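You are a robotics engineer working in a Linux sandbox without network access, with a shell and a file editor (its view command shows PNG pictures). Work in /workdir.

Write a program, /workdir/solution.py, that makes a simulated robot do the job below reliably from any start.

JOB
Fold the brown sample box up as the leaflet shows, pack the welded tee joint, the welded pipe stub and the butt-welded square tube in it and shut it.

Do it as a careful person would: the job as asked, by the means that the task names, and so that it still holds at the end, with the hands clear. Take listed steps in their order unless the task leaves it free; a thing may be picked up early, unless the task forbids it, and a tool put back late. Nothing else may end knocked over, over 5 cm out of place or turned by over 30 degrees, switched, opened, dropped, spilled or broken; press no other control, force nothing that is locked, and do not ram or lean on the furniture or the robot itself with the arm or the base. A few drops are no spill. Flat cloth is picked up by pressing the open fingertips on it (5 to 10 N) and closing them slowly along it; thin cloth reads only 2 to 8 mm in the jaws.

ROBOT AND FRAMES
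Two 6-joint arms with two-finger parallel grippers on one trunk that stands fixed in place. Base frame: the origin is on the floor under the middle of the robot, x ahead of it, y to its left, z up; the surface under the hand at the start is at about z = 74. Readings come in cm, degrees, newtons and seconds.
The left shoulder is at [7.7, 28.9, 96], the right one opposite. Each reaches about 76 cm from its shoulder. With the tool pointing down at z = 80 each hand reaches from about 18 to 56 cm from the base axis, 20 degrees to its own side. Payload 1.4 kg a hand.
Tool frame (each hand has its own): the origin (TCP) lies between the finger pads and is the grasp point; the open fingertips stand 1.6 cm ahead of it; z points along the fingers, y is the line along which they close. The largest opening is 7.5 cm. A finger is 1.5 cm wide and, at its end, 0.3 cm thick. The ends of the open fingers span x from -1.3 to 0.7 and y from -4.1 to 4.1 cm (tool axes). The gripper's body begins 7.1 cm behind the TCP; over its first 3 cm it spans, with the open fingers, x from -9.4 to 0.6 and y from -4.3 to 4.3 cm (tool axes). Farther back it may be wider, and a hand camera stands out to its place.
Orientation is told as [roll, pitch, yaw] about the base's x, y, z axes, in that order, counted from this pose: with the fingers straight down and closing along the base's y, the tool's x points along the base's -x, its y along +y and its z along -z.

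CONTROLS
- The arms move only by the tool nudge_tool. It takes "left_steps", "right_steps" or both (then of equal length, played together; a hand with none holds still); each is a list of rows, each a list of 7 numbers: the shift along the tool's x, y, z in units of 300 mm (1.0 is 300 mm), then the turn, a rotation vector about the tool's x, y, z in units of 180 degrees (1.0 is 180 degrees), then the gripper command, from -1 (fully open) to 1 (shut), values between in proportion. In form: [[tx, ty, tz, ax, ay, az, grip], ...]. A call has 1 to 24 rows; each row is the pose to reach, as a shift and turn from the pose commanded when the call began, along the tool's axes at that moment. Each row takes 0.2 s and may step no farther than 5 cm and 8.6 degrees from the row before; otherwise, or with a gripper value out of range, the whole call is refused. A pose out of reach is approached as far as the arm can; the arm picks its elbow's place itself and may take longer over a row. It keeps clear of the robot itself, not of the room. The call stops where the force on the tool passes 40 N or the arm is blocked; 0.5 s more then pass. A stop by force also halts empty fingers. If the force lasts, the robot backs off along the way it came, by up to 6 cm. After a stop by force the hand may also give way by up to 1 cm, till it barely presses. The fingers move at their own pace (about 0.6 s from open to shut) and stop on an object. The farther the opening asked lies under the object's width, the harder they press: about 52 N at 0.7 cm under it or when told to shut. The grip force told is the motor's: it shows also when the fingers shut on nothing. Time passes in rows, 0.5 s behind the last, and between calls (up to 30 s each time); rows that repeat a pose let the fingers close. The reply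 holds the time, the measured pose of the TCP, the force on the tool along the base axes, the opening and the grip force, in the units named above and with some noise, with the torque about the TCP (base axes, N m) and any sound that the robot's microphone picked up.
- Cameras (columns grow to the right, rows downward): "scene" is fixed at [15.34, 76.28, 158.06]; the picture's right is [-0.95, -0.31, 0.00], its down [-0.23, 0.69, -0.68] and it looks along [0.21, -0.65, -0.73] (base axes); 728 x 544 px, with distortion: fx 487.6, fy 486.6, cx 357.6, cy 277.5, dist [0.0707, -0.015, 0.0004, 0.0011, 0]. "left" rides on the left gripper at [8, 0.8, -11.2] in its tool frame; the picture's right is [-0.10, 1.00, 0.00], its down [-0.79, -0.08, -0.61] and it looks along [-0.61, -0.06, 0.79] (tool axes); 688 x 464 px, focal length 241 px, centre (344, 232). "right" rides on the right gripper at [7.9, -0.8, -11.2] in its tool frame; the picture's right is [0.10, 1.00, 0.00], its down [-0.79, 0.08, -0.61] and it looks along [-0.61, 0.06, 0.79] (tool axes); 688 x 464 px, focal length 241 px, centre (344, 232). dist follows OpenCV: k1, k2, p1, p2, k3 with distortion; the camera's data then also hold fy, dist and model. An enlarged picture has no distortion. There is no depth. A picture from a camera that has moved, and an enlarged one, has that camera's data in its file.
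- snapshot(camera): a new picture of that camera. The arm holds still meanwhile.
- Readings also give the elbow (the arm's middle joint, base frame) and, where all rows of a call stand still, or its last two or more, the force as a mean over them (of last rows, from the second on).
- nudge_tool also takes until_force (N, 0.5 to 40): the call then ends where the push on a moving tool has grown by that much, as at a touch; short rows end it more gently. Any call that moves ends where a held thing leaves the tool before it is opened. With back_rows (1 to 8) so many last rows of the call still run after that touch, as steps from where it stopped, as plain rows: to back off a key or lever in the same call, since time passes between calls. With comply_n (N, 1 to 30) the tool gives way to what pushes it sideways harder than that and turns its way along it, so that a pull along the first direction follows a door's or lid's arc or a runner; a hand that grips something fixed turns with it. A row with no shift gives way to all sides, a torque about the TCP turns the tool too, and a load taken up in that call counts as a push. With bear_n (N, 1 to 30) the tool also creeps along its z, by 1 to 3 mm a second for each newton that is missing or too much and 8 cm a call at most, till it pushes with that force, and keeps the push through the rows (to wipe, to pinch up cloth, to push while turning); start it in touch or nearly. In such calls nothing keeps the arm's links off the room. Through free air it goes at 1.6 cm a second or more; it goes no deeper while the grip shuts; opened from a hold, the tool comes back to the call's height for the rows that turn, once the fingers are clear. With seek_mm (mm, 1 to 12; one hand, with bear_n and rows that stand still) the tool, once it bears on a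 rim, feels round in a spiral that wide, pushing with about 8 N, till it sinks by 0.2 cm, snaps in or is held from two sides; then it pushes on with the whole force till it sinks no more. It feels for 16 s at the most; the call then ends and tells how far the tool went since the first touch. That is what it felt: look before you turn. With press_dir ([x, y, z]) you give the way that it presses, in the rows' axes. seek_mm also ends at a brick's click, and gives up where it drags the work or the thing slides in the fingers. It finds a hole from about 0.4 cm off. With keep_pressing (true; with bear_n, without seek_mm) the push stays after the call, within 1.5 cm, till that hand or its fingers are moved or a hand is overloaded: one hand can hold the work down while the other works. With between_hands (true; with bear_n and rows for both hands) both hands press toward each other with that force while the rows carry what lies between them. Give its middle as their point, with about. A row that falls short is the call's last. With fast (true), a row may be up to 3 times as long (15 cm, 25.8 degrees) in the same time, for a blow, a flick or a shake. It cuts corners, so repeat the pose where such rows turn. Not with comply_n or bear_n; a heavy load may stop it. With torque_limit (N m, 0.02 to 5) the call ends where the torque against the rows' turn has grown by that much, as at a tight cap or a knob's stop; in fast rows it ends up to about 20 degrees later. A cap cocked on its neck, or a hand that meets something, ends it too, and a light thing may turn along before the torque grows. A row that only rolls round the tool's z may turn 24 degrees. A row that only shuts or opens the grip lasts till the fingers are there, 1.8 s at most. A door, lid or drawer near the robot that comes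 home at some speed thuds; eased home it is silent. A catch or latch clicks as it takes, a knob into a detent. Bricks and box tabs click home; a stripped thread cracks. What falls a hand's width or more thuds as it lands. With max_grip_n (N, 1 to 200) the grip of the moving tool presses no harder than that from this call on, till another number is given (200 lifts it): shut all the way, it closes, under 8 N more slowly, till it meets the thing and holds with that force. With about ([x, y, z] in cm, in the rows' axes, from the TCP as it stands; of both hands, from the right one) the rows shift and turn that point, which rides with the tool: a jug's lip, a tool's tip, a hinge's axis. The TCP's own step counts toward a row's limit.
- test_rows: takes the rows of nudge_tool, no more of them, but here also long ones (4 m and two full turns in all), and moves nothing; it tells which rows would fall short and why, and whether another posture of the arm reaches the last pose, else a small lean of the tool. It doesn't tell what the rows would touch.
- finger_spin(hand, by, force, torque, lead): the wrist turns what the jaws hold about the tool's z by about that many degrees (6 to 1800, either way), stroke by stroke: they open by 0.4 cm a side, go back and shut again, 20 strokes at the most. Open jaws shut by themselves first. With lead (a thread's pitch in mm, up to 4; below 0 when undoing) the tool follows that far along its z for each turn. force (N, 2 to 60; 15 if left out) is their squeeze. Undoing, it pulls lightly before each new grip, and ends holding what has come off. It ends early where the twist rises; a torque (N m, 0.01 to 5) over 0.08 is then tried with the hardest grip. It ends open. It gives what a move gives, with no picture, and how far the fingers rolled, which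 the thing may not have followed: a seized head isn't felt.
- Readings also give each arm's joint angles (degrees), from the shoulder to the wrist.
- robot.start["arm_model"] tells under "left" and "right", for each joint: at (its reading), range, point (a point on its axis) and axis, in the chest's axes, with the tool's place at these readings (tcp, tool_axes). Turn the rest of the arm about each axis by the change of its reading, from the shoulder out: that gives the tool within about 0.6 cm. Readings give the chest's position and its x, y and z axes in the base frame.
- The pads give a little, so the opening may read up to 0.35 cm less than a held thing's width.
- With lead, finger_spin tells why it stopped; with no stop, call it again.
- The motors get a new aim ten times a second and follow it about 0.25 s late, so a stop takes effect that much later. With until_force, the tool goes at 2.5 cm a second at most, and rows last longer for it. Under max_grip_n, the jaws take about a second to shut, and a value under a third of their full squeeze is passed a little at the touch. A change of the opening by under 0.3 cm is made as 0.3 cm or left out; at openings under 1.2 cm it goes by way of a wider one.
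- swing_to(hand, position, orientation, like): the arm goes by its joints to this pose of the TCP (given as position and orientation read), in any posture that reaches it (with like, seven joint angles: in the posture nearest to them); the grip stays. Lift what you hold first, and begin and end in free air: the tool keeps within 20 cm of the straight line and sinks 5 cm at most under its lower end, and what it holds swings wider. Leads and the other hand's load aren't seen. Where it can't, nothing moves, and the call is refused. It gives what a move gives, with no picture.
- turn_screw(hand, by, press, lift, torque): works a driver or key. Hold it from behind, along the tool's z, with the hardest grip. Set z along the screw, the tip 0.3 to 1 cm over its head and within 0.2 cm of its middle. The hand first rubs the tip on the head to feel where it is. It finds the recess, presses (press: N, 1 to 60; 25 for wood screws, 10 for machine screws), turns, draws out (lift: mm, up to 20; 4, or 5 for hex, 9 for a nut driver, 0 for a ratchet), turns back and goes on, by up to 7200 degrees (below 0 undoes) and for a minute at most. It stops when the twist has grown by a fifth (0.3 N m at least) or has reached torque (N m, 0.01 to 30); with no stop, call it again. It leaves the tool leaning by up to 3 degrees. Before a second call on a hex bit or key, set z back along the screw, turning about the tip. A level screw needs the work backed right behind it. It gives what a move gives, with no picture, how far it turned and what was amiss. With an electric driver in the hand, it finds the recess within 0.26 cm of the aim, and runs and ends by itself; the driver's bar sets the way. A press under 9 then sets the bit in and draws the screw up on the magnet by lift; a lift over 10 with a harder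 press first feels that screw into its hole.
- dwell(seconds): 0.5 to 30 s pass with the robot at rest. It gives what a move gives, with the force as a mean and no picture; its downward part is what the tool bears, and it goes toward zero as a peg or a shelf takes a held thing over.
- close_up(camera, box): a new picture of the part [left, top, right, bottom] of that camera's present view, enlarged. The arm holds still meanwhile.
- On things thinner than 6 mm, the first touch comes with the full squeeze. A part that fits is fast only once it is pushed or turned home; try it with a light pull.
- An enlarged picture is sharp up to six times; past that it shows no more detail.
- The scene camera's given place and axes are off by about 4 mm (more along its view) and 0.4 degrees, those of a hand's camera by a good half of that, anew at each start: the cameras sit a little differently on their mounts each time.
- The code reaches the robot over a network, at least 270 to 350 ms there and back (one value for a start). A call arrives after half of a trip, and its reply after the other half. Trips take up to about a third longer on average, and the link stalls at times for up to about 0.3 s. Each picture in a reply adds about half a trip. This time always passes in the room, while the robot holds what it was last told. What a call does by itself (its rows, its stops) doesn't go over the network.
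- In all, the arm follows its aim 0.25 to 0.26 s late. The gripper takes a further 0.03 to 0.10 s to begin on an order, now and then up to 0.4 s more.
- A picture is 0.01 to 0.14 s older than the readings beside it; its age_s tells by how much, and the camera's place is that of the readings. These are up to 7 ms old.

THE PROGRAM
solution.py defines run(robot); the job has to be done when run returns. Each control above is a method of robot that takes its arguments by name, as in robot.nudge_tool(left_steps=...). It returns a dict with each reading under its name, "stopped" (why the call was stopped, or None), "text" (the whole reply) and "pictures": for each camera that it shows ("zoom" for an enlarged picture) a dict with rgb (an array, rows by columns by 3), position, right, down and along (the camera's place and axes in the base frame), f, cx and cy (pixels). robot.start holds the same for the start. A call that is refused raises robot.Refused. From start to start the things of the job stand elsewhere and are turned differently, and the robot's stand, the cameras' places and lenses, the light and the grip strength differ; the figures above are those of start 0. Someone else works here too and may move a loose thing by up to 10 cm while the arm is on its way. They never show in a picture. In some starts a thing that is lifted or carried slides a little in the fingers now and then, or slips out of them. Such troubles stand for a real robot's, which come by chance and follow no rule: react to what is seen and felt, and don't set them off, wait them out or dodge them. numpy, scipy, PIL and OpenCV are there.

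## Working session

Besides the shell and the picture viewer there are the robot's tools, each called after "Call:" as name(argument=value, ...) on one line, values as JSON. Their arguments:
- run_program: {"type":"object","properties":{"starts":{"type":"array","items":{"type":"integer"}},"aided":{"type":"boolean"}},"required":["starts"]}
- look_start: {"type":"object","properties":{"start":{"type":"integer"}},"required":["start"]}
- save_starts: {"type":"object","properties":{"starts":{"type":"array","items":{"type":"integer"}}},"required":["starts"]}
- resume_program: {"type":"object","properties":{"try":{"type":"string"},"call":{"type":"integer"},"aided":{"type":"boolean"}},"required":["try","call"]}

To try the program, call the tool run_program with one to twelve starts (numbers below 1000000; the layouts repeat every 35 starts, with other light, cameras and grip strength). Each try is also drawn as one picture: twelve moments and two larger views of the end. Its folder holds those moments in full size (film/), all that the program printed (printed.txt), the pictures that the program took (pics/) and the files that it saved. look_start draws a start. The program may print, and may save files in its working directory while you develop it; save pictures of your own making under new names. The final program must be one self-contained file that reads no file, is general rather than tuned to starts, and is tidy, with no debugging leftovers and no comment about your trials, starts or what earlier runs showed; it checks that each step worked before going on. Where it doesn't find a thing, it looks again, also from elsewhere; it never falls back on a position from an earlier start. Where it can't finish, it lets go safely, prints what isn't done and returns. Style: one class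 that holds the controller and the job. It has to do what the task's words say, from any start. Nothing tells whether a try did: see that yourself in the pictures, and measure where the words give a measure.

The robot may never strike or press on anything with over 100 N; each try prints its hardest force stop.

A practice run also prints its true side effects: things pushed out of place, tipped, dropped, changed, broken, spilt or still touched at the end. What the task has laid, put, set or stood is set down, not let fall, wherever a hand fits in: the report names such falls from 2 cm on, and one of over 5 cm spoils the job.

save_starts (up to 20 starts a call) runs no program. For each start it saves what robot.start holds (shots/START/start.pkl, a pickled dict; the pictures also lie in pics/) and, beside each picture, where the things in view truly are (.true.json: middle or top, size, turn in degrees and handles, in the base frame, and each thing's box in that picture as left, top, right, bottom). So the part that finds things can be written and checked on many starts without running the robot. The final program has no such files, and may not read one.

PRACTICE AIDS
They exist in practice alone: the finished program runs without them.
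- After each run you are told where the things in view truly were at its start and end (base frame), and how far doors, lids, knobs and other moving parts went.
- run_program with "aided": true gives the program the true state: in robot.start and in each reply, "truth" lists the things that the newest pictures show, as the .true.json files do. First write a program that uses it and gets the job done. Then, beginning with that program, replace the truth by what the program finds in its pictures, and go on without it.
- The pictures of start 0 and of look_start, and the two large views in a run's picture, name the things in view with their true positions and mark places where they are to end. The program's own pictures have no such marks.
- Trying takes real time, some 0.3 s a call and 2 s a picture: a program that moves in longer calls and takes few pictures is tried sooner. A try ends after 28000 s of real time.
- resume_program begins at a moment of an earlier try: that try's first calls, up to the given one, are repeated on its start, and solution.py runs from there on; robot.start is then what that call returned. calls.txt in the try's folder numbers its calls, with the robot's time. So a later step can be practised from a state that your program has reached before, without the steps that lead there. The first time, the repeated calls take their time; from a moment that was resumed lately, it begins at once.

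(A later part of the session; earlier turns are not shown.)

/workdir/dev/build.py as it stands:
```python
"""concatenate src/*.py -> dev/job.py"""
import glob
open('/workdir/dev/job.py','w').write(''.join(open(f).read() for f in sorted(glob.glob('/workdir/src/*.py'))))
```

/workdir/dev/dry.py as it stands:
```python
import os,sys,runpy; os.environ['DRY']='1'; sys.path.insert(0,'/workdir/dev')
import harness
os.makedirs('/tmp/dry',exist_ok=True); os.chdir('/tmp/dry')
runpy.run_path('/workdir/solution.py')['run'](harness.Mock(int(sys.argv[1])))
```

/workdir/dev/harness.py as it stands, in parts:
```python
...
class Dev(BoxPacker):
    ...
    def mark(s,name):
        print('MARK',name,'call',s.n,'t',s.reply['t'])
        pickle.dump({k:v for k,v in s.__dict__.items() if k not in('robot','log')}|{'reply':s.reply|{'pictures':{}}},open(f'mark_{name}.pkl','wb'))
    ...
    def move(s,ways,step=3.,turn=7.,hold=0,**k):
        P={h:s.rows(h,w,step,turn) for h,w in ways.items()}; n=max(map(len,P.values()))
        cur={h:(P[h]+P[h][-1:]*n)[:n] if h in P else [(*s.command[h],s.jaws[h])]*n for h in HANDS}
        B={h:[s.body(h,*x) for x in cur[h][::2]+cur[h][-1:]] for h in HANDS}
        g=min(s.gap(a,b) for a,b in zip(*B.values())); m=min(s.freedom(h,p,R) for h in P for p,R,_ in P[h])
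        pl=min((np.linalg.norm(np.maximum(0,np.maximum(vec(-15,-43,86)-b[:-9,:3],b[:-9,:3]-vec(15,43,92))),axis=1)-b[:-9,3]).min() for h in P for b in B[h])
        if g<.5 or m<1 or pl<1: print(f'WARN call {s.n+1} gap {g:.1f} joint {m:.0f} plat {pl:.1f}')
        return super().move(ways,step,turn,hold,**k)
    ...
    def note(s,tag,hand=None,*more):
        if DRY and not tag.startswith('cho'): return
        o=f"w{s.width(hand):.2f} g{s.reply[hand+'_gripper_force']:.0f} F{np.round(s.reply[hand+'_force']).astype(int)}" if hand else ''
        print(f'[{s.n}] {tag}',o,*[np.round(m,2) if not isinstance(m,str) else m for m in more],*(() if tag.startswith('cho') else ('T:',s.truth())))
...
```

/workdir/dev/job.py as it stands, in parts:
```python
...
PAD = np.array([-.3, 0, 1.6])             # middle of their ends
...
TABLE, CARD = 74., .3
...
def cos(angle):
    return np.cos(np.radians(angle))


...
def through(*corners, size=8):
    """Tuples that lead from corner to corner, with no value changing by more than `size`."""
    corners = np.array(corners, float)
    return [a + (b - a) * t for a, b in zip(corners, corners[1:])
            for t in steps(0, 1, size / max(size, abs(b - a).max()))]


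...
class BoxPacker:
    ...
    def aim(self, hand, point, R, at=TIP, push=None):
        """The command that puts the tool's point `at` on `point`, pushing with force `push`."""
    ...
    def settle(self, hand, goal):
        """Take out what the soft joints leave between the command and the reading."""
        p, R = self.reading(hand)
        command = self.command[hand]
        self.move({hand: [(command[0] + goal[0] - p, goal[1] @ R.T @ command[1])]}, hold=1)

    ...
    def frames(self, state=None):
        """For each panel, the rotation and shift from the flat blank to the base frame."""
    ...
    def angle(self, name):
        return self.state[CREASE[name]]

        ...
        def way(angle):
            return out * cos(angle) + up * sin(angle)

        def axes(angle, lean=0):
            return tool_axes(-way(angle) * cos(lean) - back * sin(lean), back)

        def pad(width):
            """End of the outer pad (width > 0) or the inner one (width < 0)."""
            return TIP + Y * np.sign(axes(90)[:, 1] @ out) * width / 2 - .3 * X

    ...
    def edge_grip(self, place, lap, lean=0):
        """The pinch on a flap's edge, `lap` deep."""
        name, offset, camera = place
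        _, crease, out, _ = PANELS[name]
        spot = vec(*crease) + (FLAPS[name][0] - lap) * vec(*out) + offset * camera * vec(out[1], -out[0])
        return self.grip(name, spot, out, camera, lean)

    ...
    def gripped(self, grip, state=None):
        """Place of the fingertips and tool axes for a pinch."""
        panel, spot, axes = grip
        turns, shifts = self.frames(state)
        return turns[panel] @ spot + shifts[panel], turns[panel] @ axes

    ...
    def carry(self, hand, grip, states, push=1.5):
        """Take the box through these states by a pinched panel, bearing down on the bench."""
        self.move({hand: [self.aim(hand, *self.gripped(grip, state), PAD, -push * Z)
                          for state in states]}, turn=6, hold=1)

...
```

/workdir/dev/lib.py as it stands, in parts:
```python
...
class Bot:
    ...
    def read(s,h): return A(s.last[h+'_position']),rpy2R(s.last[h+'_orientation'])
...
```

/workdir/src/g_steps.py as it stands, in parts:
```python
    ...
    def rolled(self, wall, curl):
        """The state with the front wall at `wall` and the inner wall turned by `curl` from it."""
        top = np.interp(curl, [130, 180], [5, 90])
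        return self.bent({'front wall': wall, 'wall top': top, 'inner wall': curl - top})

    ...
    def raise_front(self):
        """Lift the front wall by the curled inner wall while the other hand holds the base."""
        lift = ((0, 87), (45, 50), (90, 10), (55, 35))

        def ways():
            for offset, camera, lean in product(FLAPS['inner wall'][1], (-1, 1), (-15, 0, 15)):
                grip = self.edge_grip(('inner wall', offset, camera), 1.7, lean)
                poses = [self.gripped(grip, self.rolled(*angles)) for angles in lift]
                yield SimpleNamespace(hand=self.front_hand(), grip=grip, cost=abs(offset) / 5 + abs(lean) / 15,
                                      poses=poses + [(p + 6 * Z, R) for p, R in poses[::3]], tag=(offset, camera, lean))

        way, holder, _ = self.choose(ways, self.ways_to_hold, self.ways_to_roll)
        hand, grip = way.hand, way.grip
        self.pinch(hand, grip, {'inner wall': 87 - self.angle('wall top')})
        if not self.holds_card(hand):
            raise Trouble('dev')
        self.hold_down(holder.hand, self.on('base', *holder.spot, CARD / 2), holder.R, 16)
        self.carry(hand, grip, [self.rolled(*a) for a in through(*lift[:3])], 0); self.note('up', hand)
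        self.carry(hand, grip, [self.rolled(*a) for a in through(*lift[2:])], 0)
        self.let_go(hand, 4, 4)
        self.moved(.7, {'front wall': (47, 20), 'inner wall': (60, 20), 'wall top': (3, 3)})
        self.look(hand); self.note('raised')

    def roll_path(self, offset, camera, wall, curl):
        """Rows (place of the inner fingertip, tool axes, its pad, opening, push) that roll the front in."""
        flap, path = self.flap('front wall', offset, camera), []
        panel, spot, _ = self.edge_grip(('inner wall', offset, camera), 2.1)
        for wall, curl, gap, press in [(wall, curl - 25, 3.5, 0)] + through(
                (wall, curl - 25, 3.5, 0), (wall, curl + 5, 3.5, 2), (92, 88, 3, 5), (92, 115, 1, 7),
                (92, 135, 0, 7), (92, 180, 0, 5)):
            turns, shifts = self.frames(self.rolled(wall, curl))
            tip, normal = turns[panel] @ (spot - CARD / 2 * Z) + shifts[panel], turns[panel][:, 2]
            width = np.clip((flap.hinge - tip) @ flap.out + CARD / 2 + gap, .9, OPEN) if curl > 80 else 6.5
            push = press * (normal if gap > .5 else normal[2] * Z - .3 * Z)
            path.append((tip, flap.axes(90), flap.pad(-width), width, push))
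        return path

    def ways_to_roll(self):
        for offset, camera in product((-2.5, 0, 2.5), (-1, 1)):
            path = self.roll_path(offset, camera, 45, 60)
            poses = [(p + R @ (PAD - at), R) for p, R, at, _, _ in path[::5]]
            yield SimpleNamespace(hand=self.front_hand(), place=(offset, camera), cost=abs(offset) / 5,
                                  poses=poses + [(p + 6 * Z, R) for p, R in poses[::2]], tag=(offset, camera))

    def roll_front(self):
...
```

Call:
resume_program(try="048_start27", call=43, aided=true)

```text
start 27: the program ran to its end; ended at 447 s after 162 calls; force stops 0; side effects: sample box is still touched; picture: runs/050_start27/film.png
truly, at the start (base frame, cm): brown sample box middle [42.6, 14.8, 74.1], turned 8.0 degrees; welded tee joint middle [27.0, -19.1, 75.3], turned 24.0 degrees; brown sample box inside top [42.5, 15.0, 74.3], turned 8.0 degrees; welded pipe stub middle [38.2, -19.8, 75.3], turned 172.0 degrees; butt-welded square tube middle [48.7, -13.4, 75.2], turned 116.0 degrees; brown sample box inner wall middle [44.8, -2.3, 74.1], turned to -0.0 degrees (shut 90.0, open 0.0); brown sample box left front ear middle [31.4, 2.0, 74.1], turned to -0.0 degrees (shut 90.0, open 0.0); brown sample box wall top middle [44.4, 0.7, 74.1], turned to -0.0 degrees (shut 90.0, open 0.0); brown sample box left side middle [29.9, 13.2, 74.1], turned to 0.0 degrees (shut 90.0, open 0.0); brown sample box front wall middle [44.1, 3.6, 74.1], turned to -0.0 degrees (shut 90.0, open 0.0); brown sample box left back ear middle [28.4, 24.3, 74.1], turned to 0.0 degrees (shut 90.0, open 0.0); brown sample box back wall middle [41.1, 26.1, 74.1], turned to -0.0 degrees (shut 90.0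, open 0.0); brown sample box right front ear middle [56.7, 5.4, 74.1], turned to -0.0 degrees (shut 90.0, open 0.0); brown sample box left lid wing middle [27.9, 35.6, 74.1], turned to 0.0 degrees (shut 90.0, open 0.0); brown sample box right side middle [55.3, 16.5, 74.1], turned to 0.0 degrees (shut 90.0, open 0.0); brown sample box lid middle [39.6, 36.8, 74.1], turned to 0.0 degrees (shut 90.0, open 0.0)
truly, at the end (base frame, cm): brown sample box middle [36.0, 13.3, 74.1], turned 0.0 degrees; welded tee joint middle [27.0, -19.1, 75.3], turned 24.0 degrees; brown sample box inside top [36.0, 13.5, 74.3], turned 0.0 degrees; welded pipe stub middle [38.2, -19.8, 75.3], turned 172.0 degrees; butt-welded square tube middle [48.7, -13.4, 75.2], turned 116.0 degrees; brown sample box left back ear middle [28.2, 22.1, 77.2], turned to 80.1 degrees (shut 90.0, open 0.0); brown sample box inner wall middle [36.1, -0.8, 79.7], turned to 55.2 degrees (shut 90.0, open 0.0); brown sample box back wall middle [35.9, 24.6, 74.1], turned to 0.1 degrees (shut 90.0, open 0.0); brown sample box left side middle [25.4, 13.2, 76.8], turned to 81.2 degrees (shut 90.0, open 0.0); brown sample box wall top middle [36.1, -0.3, 76.9], turned to 0.2 degrees (shut 90.0, open 0.0); brown sample box front wall middle [36.1, 2.3, 75.4], turned to 29.0 degrees (shut 90.0, open 0.0); brown sample box left front ear middle [28.4, 4.5, 77.2], turned to 81.3 degrees (shut 90.0, open 0.0); brown sample box right back ear middle [43.6, 22.2, 77.2], turned to 80.2 degrees (shut 90.0, open 0.0); brown sample box right front ear middle [43.7, 4.6, 77.2], turned to 81.2 degrees (shut 90.0, open 0.0); brown sample box right side middle [46.6, 13.4, 76.8], turned to 81.2 degrees (shut 90.0, open 0.0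); brown sample box lid middle [35.8, 35.4, 74.2], turned to -0.1 degrees (shut 90.0, open 0.0)
truly, parts that move: brown sample box inner wall turns from 90 (shut) to 0 (open) degrees: -0 at the start, -0 to 115.1 on the way, 55.2 at the end; brown sample box left front ear turns from 90 (shut) to 0 (open) degrees: -0 at the start, -2.1 to 154.8 on the way, 81.3 at the end; brown sample box wall top turns from 90 (shut) to 0 (open) degrees: -0 at the start, -0.6 to 11.1 on the way, 0.2 at the end; brown sample box left side turns from 90 (shut) to 0 (open) degrees: 0 at the start, 0 to 87.2 on the way, 81.2 at the end; brown sample box front wall turns from 90 (shut) to 0 (open) degrees: -0 at the start, -0.2 to 62.2 on the way, 29 at the end; brown sample box left back ear turns from 90 (shut) to 0 (open) degrees: 0 at the start, -2.2 to 154 on the way, 80.1 at the end; brown sample box back wall turns from 90 (shut) to 0 (open) degrees: -0 at the start, -0.2 to 0.3 on the way, 0.1 at the end; brown sample box right front ear turns from 90 (shut) to 0 (open) degrees: -0 at the start, -7.2 to 153.6 on the way, 81.2 at the end
6,7
[102] choose  9.0 9.0 [37.99 18.93  6.84]
[102] chose  left (-1, 87) 9.0
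[107] pinched w0.21 g52 F[2 0 0] T: LS=82 LFE=81 LBE=81 RS=87 |38.3,18.6,7
[114] ear  T: LS=82 LFE=81 LBE=81 RS=83 RBE=81 |38.3,18.6,7
[114] choose  -2.18 8.81 [37.5 25.  -7. ]
[119] pinched w0.21 g52 F[-1  0  1] T: LS=87 LFE=81 LBE=81 RS=83 RBE=81 |38.4,18.6,7
[124] choose  8.8 8.8 [37.86 24.82 -7.05]
[124] chose  left (1, 87) 8.8
[130] pinched w0.21 g52 F[ 2 -2  0] T: LS=83 LFE=81 LBE=81 RS=87 RBE=81 |38.3,24.5,-7
[137] ear  T: LS=83 LFE=81 LBE=81 RS=83 RFE=81 RBE=81 |38.3,24.5,-7
MARK ears call 137 t 302.6
[137] choose  9.0 9.0 [37.94 24.81 -7.08]
[137] chose  left ('inner wall', 0, 1, 125) 9.0
[145] closed w5.42 g8 F[-1 -3 21] T: LS=83 LFE=81 LBE=81 RS=83 RFE=81 RBE=81 |38.2,24.3,-7
STOPPED 146 stopped in row 9 (left hand): the held thing left the tool; the comman
[147] rolled w4.65 g0 F[-1 -4 12] T: IW=7 LS=83 LFE=81 LBE=81 RS=83 RFE=92 RBE=81 |38.3,24.7,-7
[150] broken  T: IW=7 LS=83 LFE=81 LBE=81 RS=83 RFE=81 RBE=81 |38.3,24.8,-7
[155] closed w5.45 g9 F[ 0 -6 23] T: IW=7 LS=83 LFE=81 LBE=81 RS=83 RFE=81 RBE=81 |38.3,24.6,-7
[156] rolled w5.11 g8 F[-2 -4 10] T: WT=11 IW=34 LS=83 LFE=81 LBE=81 RS=84 RFE=102 RBE=81 |38.3,24.8,-7
[159] broken  T: IW=12 LS=83 LFE=81 LBE=81 RS=83 RFE=81 RBE=81 |38.3,24.9,-7
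[164] closed w5.34 g11 F[-1 -7 25] T: IW=12 LS=83 LFE=81 LBE=81 RS=83 RFE=81 RBE=81 |38.3,24.8,-7
[165] rolled w4.65 g13 F[-4 -4 14] T: WT=8 IW=41 LS=83 LFE=81 LBE=81 RS=84 RFE=91 RBE=81 |38.4,25.4,-6
[168] broken  T: IW=16 LS=83 LFE=81 LBE=81 RS=83 RFE=81 RBE=81 |38.4,25.5,-6
[173] grabbed w0.36 g10 F[ 2 -2  8] 1.4 T: WT=10 IW=71 LS=83 LFE=81 LBE=80 RS=83 RFE=81 RBE=80 |38.5,25.9,-6
[175] top w0.29 g7 F[-2 -1  4] T: WT=8 IW=115 LS=83 LFE=81 LBE=80 RS=83 RFE=81 RBE=80 |38.5,25.9,-6
[180] swung  T: IW=68 LS=83 LFE=81 LBE=80 RS=83 RFE=81 RBE=80 |38.5,25.9,-6
MARK curled call 180 t 393.0
[180] choose  -41.61 7.9 [34.5 13.   0. ]
[185] pinched w0.21 g52 F[-2 -1  0] T: IW=68 LS=87 LFE=81 LBE=80 RS=83 RFE=81 RBE=80 |38.7,25.9,-6
[190] choose  7.54 7.54 [35.39 13.49  0.57]
[190] chose  right (0, 1, 15) 7.61
[190] chose  left (-1, 0, 30) 9.0
[190] chose  right (2.5, 1) 7.54
[196] pinched w0.23 g38 F[-2 -1  1] T: WT=2 IW=84 LS=83 LFE=80 LBE=80 RS=83 RFE=80 RBE=80 |36.0,13.3,1
[200] up w0.23 g38 F[ -9 -13  -3] T: FW=62 IW=44 LS=81 LFE=83 LBE=80 RS=81 RFE=83 RBE=80 |36.0,13.3,0
[205] raised  T: FW=29 IW=55 LS=81 LFE=81 LBE=80 RS=81 RFE=81 RBE=80 |36.0,13.3,0
MARK raised call 205 t 446.0
```

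```bash
cd /workdir
python3 - <<'E'
s=open('/workdir/src/g_steps.py').read()
s=s.replace("""        self.carry(hand, grip, [self.rolled(*a) for a in through(*lift[:3])], 0); self.note('up', hand)
        self.carry(hand, grip, [self.rolled(*a) for a in through(*lift[2:])], 0)
""","""        flap = self.flap('front wall', 0, 1)
        self.move({hand: [self.aim(hand, *self.gripped(grip, self.rolled(wall, curl)), PAD,
                                   flap.way(wall + 90) * (2 + wall / 16))
                          for wall, curl in through(*lift[:3])]}, turn=6, hold=1); self.note('up', hand)
        for _ in range(2):
            self.settle(hand, self.aim(hand, *self.gripped(grip, self.rolled(*lift[2])), PAD)); self.note('up', hand)
        self.carry(hand, grip, [self.rolled(*a) for a in through(*lift[2:])], 0)
""").replace("lift = ((0, 87), (45, 50), (90, 10), (55, 35))","lift = ((0, 87), (45, 55), (86, 20), (52, 50))")
a=s.index("    def roll_path("); b=s.index("    def ways_to_roll(")
s=s[:a]+'''    def roll_path(self, offset, camera, wall0, curl0):
        """Rows (place of the inner fingertip, tool axes, its pad, opening, push) that roll the front in."""
        flap, path = self.flap('front wall', offset, camera), []
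        panel, spot, _ = self.edge_grip(('inner wall', offset, camera), 2.3)
        start = (wall0, curl0 - 25, 66, 3)
        for wall, curl, tool, gap in [start] + through(
                start, (wall0, curl0, 66, 3), (wall0 + 10, 90, 66, 2.5), (92, 102, 70, 1.2),
                (92, 120, 80, 0), (92, 140, 88, 0), (92, 180, 90, 0), size=6):
            turns, shifts = self.frames(self.rolled(wall, curl))
            tip = turns[panel] @ (spot - CARD / 2 * Z) + shifts[panel]
            corner = flap.hinge + 5.8 * flap.way(wall) + CARD / 2 * flap.way(wall - 90)
            width = max((corner - tip) @ flap.way(tool - 90) + gap, 4.5 * (curl < 100), .9)
            press = 8 * np.clip((curl - curl0) / 55, 0, 1)
            drag = (26 * np.clip((wall - wall0) / 45, 0, 1) - press * (2.9 + 6 * cos(curl))) / 6
            push = press * flap.way(wall + curl + 90) + min(drag, .5 * press) * flap.way(wall + curl)
            if curl > 115:
                push = -3 * flap.out - Z * np.interp(curl, [135, 180], [7, 3])
            path.append((tip, flap.axes(tool), flap.pad(-width), width, push))
        return path

'''+s[b:]
open('/workdir/src/g_steps.py','w').write(s)
E
cat > solution.py <<'E'
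import sys; sys.path.insert(0,'/workdir/dev')
from harness import *
def run(robot):
    b=Dev(robot,('050_start27','curled'))
    b.raise_front(); b.mark('raised')
    if b.angle('front wall')<30: return
    b.roll_front(); b.mark('front')
E
python3 dev/dry.py 27
```

```text
[180] choose  -58.93 8.0 [33. 13. 21.]
[190] choose  8.0 8.0 [33. 13. 21.]
[190] chose  right (0, 1, 15) 8.0
[190] chose  left (-1, 0, 30) 8.17
[190] chose  right (2.5, 1) 8.1
WARN call 200 gap 14.5 joint 34 plat 0.2
MARK raised call 208 t 393.0
MARK front call 218 t 393.0
```

```bash
cd /workdir && wc -l src/*.py dev/*.py && cat solution.py
```

```text
   159 src/a_head.py
   208 src/b_arm.py
   313 src/c_see.py
   130 src/d_find.py
   175 src/e_fold.py
    86 src/f_plan.py
   164 src/g_steps.py
     3 dev/build.py
    13 dev/cam.py
     4 dev/dry.py
    31 dev/geom.py
    11 dev/gview.py
    97 dev/harness.py
  1235 dev/job.py
    29 dev/kin.py
   195 dev/lib.py
    10 dev/ov.py
    87 dev/prim.py
   141 dev/see.py
    11 dev/top.py
  3102 total
import sys; sys.path.insert(0,'/workdir/dev')
from harness import *
def run(robot):
    b=Dev(robot,('050_start27','curled'))
    b.raise_front(); b.mark('raised')
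    if b.angle('front wall')<30: return
    b.roll_front(); b.mark('front')
```

```bash
cd /workdir && cat src/a_head.py src/b_arm.py
```

```text
"""Fold a flat mailer box, pack three welded samples in it and shut it.

Lengths are in cm, angles in degrees, forces in N. The box's own axes are u
(from its left side to its right side) and v (from its front towards the lid).
"""
from itertools import product
from types import SimpleNamespace

import cv2
import numpy as np
from scipy.ndimage import gaussian_filter1d, map_coordinates
from scipy.spatial.transform import Rotation

HANDS = ('left', 'right')
OTHER = {'left': 'right', 'right': 'left'}
SIGN = {'left': 1, 'right': -1}
X, Y, Z = np.eye(3)
DOWN = np.diag([-1., 1., -1.])            # tool axes at roll, pitch and yaw 0
TIP = np.array([0, 0, 1.6])               # fingertips in the tool frame
PAD = np.array([-.3, 0, 1.6])             # middle of their ends
OPEN = 7.5
TABLE, CARD = 74., .3
PLAN_CORNER, PLAN_SIZE = (5, -55), (80, 130)               # the part of the bench that is mapped

UPPER_ARM, FOREARM = 26.4, np.hypot(24.5, 6)
JOINT_RANGE = np.array([[-148, 173], [-88, 118], [2, 175], [-88, 88], [2, 178], [-118, 118.]])
PARKED = {'left': (-35, -20, 100, 80, 90, 0), 'right': (0, -20, 100, 80, 90, 0)}
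HULL = np.array([[-.3, 3, 1, 1], [-.3, -3, 1, 1], [0, 3.2, -8.4, 1.4], [0, -3.2, -8.4, 1.4],
                 [-8.3, 3.2, -8, 1.6], [-8.3, -3.2, -8, 1.6], [8.6, 0, -12, 2.4],
                 [-4.4, 0, -16.6, 4.5]])                   # balls (x, y, z, radius) round a hand
JOINT_STIFFNESS = np.array([80, 80, 80, 10, 10, 10.])      # N m per radian


def vec(*values):
    return np.array(values, float)


def unit(v):
    return np.asarray(v, float) / np.linalg.norm(v)


def cos(angle):
    return np.cos(np.radians(angle))


def sin(angle):
    return np.sin(np.radians(angle))


def atan2(y, x):
    return np.degrees(np.arctan2(y, x))


def wrap(angle, period=360):
    return (angle + period / 2) % period - period / 2


def rot(axis, angle=1.):
    """Rotation by the vector axis * angle."""
    return cv2.Rodrigues(np.radians(np.asarray(axis, float) * angle))[0]


def rotvec(R):
    return Rotation.from_matrix(R).as_rotvec(degrees=True)


def tool_axes(z, x):
    """Tool orientation with the fingers along z and the camera towards x."""
    z = unit(z)
    x = unit(x - (x @ z) * z)
    return np.stack([x, np.cross(z, x), z], 1)


def steps(a, b, size):
    """Evenly spaced values after a, up to and with b."""
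    return np.linspace(a, b, int(abs(b - a) / size) + 2)[1:]


def through(*corners, size=8):
    """Tuples that lead from corner to corner, with no value changing by more than `size`."""
    corners = np.array(corners, float)
    return [a + (b - a) * t for a, b in zip(corners, corners[1:])
            for t in steps(0, 1, size / max(size, abs(b - a).max()))]


def blank_panels():
    """The die cut: name -> (parent, point on the crease, outward direction, outline)."""
    def both(half):
        return half + [(-u, v) for u, v in half[::-1]]

    def flip(outline, su, sv=1):
        return [(su * u, sv * v) for u, v in outline]

    side = [(10.15, -8.45), (15.45, -8.45), (15.45, 8.45), (10.15, 8.45)]
    ear = [(10.5, 8.32), (15.3, 8.32), (15.3, 12.3), (14.35, 14.3), (10.5, 14.3)]
    wing = [(9.7, 14.5), (10.7, 14.8), (11.55, 15.4), (12.4, 16.3), (13.25, 17.6),
            (14.2, 19.6), (14.2, 27.9), (9.7, 29.55)]
    panels = {
        'base': (None, (0, 0), (0, 0), both([(10.15, -8.65), (10.15, 8.65)])),
        'front wall': ('base', (0, -8.65), (0, -1), both([(10.2, -14.), (10.2, -8.65)])),
        'wall top': ('front wall', (0, -13.96), (0, -1), both([(9.85, -14.64), (9.85, -13.96)])),
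        'inner wall': ('wall top', (0, -14.64), (0, -1), both([(9.6, -19.8), (9.85, -14.64)])),
        'back wall': ('base', (0, 8.65), (0, 1), both([(10.2, 8.65), (10.2, 14.)])),
        'lid': ('back wall', (0, 13.96), (0, 1), both([(9.7, 13.96), (9.7, 30.28)])),
        'lid flap': ('lid', (0, 30.28), (0, 1), both([(9.15, 30.28), (8.1, 34.8)]))}
    for name, su in (('left', -1), ('right', 1)):
        panels[f'{name} side'] = ('base', (su * 10.15, 0), (su, 0), flip(side, su))
        for end, sv in (('front', -1), ('back', 1)):
            panels[f'{name} {end} ear'] = (f'{name} side', (su * 12.9, sv * 8.32), (0, sv),
                                           flip(ear, su, sv))
        panels[f'{name} lid wing'] = ('lid', (su * 9.7, 23.7), (su, 0), flip(wing, su))
    return panels


PANELS = blank_panels()
NAMES = list(PANELS)
# Flaps that are taken by their edge: their length, and where along the crease that can be done.
FLAPS = {'left side': (5.3, (-5, 0, 5)), 'right side': (5.3, (-5, 0, 5)),
         'left lid wing': (4.5, (-1.5, 1.5)), 'right lid wing': (4.5, (-1.5, 1.5)),
         'lid flap': (4.52, (-3, 0, 3)), 'inner wall': (5.16, (-2.5, 0, 2.5))}

# Layout of the estimated state: each arm's errors (6 joints, foot, camera mount),
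# the scene camera's error, the box (x, y, yaw) and the angle of every crease.
ARM = {'left': np.arange(15), 'right': np.arange(15, 30)}
SCENE = np.arange(30, 36)
BOX = np.arange(36, 39)
CREASE = {name: 39 + i for i, name in enumerate(NAMES[1:])}
STATES = 39 + len(CREASE)


class Trouble(Exception):
    """A step did not work and cannot be made good."""


class BoxPacker:
    """The controller and the job."""

    def __init__(self, robot):
        self.robot = robot
        self.reply = start = robot.start
        self.command = {h: self.reading(h) for h in HANDS}
        self.jaws = {h: OPEN for h in HANDS}
        self.scene = {**start['pictures']['scene'], 'name': 'scene'}
        self.mount = {}
        for h in HANDS:
            p, R = self.command[h]
            picture = start['pictures'][h]
            self.mount[h] = (R.T @ (picture['position'] - p), R.T @ self.camera_axes(picture))
        self.state = np.zeros(STATES)
        spread = np.full(STATES, .2)
        for h in HANDS:
            spread[ARM[h]] = [.7, .7, .7, 4, 2.5, 2.5, 1.8, .8, .8, .2, .2, .2, .25, .25, .25]
        spread[SCENE] = [.4, .4, .4, .35, .35, .35]
        self.covariance = np.diag(spread ** 2)
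        self.leaflet, self.bench_edge, self.bench_end, self.parts = (57, 0, -15), 31, -38, []
        self.borders = [self.border(name) for name in NAMES]
        self.edges = self.edge_samples()
        self.carried_by = np.array([[self.hangs_on(a, b) for b in CREASE] for a in NAMES])

    # ------------------------------------------------------------------ kinematics

    @staticmethod
    def joints_for(hand, p, R):
        """Joint angles for tool poses, and how much reach is to spare."""
        s = SIGN[hand]
        x, y, z = np.moveaxis(p - R @ vec(4.4, 0, 16.63) - vec(6, 30 * s, 96), -1, 0)
        azimuth = atan2(y, x)
        ahead = cos(azimuth)[..., None] * R[..., 0, :] + sin(azimuth)[..., None] * R[..., 1, :]
        aside = cos(azimuth)[..., None] * R[..., 1, :] - sin(azimuth)[..., None] * R[..., 0, :]
        pitch = atan2(ahead[..., 2], -R[..., 2, 2])
        sideways = atan2(aside[..., 2], np.hypot(ahead[..., 2], R[..., 2, 2]))
        out, up = np.hypot(x, y) - 2 - 7.4 * sin(pitch), z + 7.4 * cos(pitch)
        span = np.hypot(out, up)
        bend = np.degrees(np.arccos(np.clip(
            (span ** 2 - UPPER_ARM ** 2 - FOREARM ** 2) / (2 * UPPER_ARM * FOREARM), -1, 1)))
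        shoulder = atan2(out, up) - atan2(FOREARM * sin(bend), UPPER_ARM + FOREARM * cos(bend))
        elbow = bend + atan2(6, 24.5)
        raised = cos(pitch) * R[..., 2, 0] - sin(pitch) * ahead[..., 0]
        roll = atan2(-cos(sideways) * aside[..., 0] - sin(sideways) * raised,
                     -cos(pitch) * ahead[..., 0] - sin(pitch) * R[..., 2, 0])
        q = np.stack([-s * azimuth, shoulder, elbow, 180 - pitch - shoulder - elbow,
                      90 + s * sideways, s * roll], -1)
        return q, UPPER_ARM + FOREARM - span

    @staticmethod
    def pose_for(hand, q):
        """Tool position and axes at these joint angles, with the joints' axes and places."""
        s = SIGN[hand]
        heading = rot(Z, -s * q[0])
        foot = vec(6, 30 * s, 96)
        shoulder = foot + 2 * heading[:, 0]
        elbow = shoulder + heading @ rot(Y, q[1]) @ (UPPER_ARM * Z)
        knuckle = elbow + heading @ rot(Y, q[1] + q[2] - 90) @ vec(24.5, 0, 6)
        link = heading @ rot(Y, q[1] + q[2] + q[3] - 180)
        wrist = knuckle - 7.4 * link[:, 2]
        R = link @ rot(X, s * (q[4] - 90)) @ rot(Z, s * q[5]) @ DOWN
        axes = np.array([-s * Z, *[heading[:, 1]] * 3, s * link[:, 0], -s * R[:, 2]])
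        places = np.array([foot, shoulder, elbow, knuckle, wrist, wrist])
        return wrist + 4.4 * R[:, 0] + 16.63 * R[:, 2], R, axes, places

    def reading(self, hand):
        angles = self.reply[f'{hand}_orientation']
        return (np.array(self.reply[f'{hand}_position']),
                Rotation.from_euler('xyz', angles, degrees=True).as_matrix() @ DOWN)

    def truly(self, hand, p, R, state=None):
        """Where the tool really is when it reads p and R."""
        errors = (self.state if state is None else state)[ARM[hand]]
        p, R, axes, places = self.pose_for(hand, self.joints_for(hand, p, R)[0] + errors[:6])
        return p + errors[6:9], R, axes, places + errors[6:9]

    def tool(self, hand):
        return self.truly(hand, *self.reading(hand))[:2]

    def point(self, hand, at=TIP):
        p, R = self.tool(hand)
        return p + R @ at

    def width(self, hand):
        return self.reply[f'{hand}_gripper_width']

    def aim(self, hand, point, R, at=TIP, push=None):
        """The command that puts the tool's point `at` on `point`, pushing with force `push`."""
        errors = self.state[ARM[hand]]
        q, spare = self.joints_for(hand, point - R @ at - errors[6:9], R)
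        if spare < 0:
            raise Trouble(f'the {hand} hand cannot reach {point.round()}')
        if push is not None:
            _, _, axes, places = self.pose_for(hand, q)
            torques = np.cross(axes, (point - errors[6:9] - places) / 100) @ push
            lead = np.degrees(torques / JOINT_STIFFNESS)
            offset = np.linalg.norm(self.pose_for(hand, q + lead)[0] - self.pose_for(hand, q)[0])
            q = q + lead * min(1, 11 / max(offset, 1))
        return self.pose_for(hand, q - errors[:6])[:2]

    def freedom(self, hand, p, R):
        """How far (degrees) a command is from the nearest joint limit."""
        q, spare = self.joints_for(hand, p, R)
        return min((q - JOINT_RANGE[:, 0]).min(), (JOINT_RANGE[:, 1] - q).min(), 8 * spare)

    def ease(self, hand, points, R):
        """Room (degrees; a cm counts four) that the arm has with its fingertips at these poses."""
        errors = self.state[ARM[hand]]
        p = points - R @ PAD
        q, spare = self.joints_for(hand, p - errors[6:9], R)
        q = q - errors[:6]
        joints = np.minimum(q - JOINT_RANGE[:, 0], JOINT_RANGE[:, 1] - q).min(-1)
        balls = p[..., None, :] + HULL[:, :3] @ np.swapaxes(R, -1, -2)
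        room = self.clearance(balls) - HULL[:, 3]
        bench = balls[..., 2:, 2] - HULL[2:, 3] - TABLE
        return np.min([joints, 8 * spare, 4 * room.min(-1), 4 * bench.min(-1)], 0)

    def clearance(self, points):
        """Distance from the robot's own platform, the leaflet and the wall."""
        x, y, z = np.moveaxis(points, -1, 0)
        platform = np.hypot(np.maximum(x - 15, 0), np.maximum(abs(z - 89) - 3, 0))
        foot, slope, right_end = self.leaflet
        leaflet = np.maximum(foot + slope * y + .25 * (z - TABLE) - x, right_end - y)
        return np.min([platform, leaflet, y - self.bench_end], 0)

    def body(self, hand, p, R, width):
        """Balls (x, y, z, radius) that cover the hand, then the arm."""
        balls = [(x, side * (width / 2 + (1.6 - z) * .12), z, r) for side in (-1, 1)
                 for z, xs, r in ((1., (-.3,), .5), (-.2, (-1.2, 0), .6),
                                  (-1.6, (-2.3, -1.2, -.1), .75), (-3.1, (-3.4, -1.8, -.2), .9),
                                  (-4.7, (-4.7, -2.5, -.3), 1.05),
                                  (-6.3, (-8.3, -6.3, -4.3, -2.3, -.3), 1.2)) for x in xs]
        balls += [(x, y, -8.6, 1.5) for x in (-8, -4.4, -.8) for y in (-3, 0, 3)]
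        balls += [(-4.4, 0, z, 3.3) for z in (-11, -14, -17)] + [(-8.8, 0, -11, 2)]
        balls += [(x, 0, -12, .9) for x in (0, 2, 4, 6)] + [(8.6, 0, -12, 2.4)]
        balls = np.array(balls)
        p, R, axes, (_, shoulder, elbow, knuckle, wrist, _) = self.truly(hand, p, R)
        balls[:, :3] = balls[:, :3] @ R.T + p
        out = SIGN[hand] * axes[4]
        arm = [(*(wrist + 6 * out), 3.6), (*(.6 * knuckle + .4 * wrist + 4 * out), 3.4)]
        arm += [(*(elbow + (knuckle - elbow) * t), 4.) for t in (1, .8, .6, .4, .2)]
        arm += [(*(shoulder + (elbow - shoulder) * t), 4.5) for t in (1, .8, .55, .3)]
        return np.vstack([balls, arm])

    @staticmethod
    def gap(a, b):
        return (np.linalg.norm(a[:, None, :3] - b[None, :, :3], axis=2)
                - a[:, None, 3] - b[None, :, 3]).min()

    # ------------------------------------------------------------------ motion

    def call(self, name, **arguments):
        reply = getattr(self.robot, name)(**arguments)
        if 'left_position' in reply:
            self.reply = reply
        return reply

    def rows(self, hand, way, step, turn):
        """Cut a way of (position, axes[, opening]) commands into short rows."""
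        rows = []
        (p0, R0), w0 = self.command[hand], self.jaws[hand]
        for p, R, *opening in way:
            w = opening[0] if opening else w0
            spin = rotvec(R0.T @ R)
            n = max(1, int(np.ceil(max(np.linalg.norm(p - p0) / step,
                                       np.linalg.norm(spin) / turn) - 1e-6)))
            rows += [(p0 + (p - p0) * t, R0 @ rot(spin, t), w0 + (w - w0) * t)
                     for t in np.arange(1, n + 1) / n]
            p0, R0, w0 = p, R, w
        return rows

    def move(self, ways, step=3., turn=7., hold=0, **options):
        """Play one way for each hand named. Returns why it was stopped, or None."""
        rows = {h: self.rows(h, way, step, turn) for h, way in ways.items()}
        n = max(map(len, rows.values())) + hold
        rows = {h: r + r[-1:] * (n - len(r)) for h, r in rows.items()}
        for first in range(0, n, 24):
            arguments = dict(options)
            for h in rows:
                p0, R0 = self.command[h]
                arguments[f'{h}_steps'] = [
                    [*(R0.T @ (p - p0) / 30).tolist(), *(rotvec(R0.T @ R) / 180).tolist(),
                     float(np.clip(1 - 2 * w / OPEN, -1, 1))]
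                    for p, R, w in rows[h][first:first + 24]]
            reply = self.call('nudge_tool', **arguments)
            for h in rows:
                *self.command[h], self.jaws[h] = rows[h][first:first + 24][-1]
            stopped = reply['stopped'] or ('out of reach' if 'out of reach' in reply['text'] else None)
            if stopped:
                for h in rows:
                    self.command[h] = self.reading(h)
                if 'held thing left' not in stopped:
                    return stopped
                row = first + int(stopped.split('row ')[1].split()[0]) - 1
                return self.move({h: r[row:] for h, r in rows.items()},
                                 max(step, 3), max(turn, 7), **options)
        return None

    def set_jaws(self, hand, width, hold=3, **options):
        return self.move({hand: [(*self.command[hand], width)]}, hold=hold, **options)

    def by_joints(self, hand, start, goal):
        """Commands from one pose to another with all joints moving evenly."""
        a, b = self.joints_for(hand, *start)[0], self.joints_for(hand, *goal)[0]
        return [self.pose_for(hand, a + (b - a) * t)[:2]
                for t in steps(0, 1, 7 / max(1, abs((b - a) * [1.4, 1, 1, 1, 1, 1]).max()))]

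    def park(self, hand):
        goal = self.pose_for(hand, PARKED[hand])[:2]
        if np.linalg.norm(self.command[hand][0] - goal[0]) > 3:
            self.travel(hand, goal, OPEN)

    def travel(self, hand, goal, width=None):
        """Rise above the box, cross over and come down on the command `goal`."""
        height = max(self.corners()[:, 2].max() + 2.5, TABLE + 6)

        def lifted(p, R):
            low = (lambda b: (b[:, 2] - b[:, 3]).min())(self.body(hand, p, R, OPEN))
            return p + Z * max(0, height - low), R

        start, over = lifted(*self.command[hand]), lifted(*goal)
        width = self.jaws[hand] if width is None else width
        way = [start] + [(*lifted(*pose), width) for pose in self.by_joints(hand, start, over)]
        if self.move({hand: way + [goal]}, step=4.5, turn=8.4, hold=1):
            raise Trouble(f'the {hand} arm was stopped on its way')

    def settle(self, hand, goal):
        """Take out what the soft joints leave between the command and the reading."""
        p, R = self.reading(hand)
        command = self.command[hand]
        self.move({hand: [(command[0] + goal[0] - p, goal[1] @ R.T @ command[1])]}, hold=1)
```

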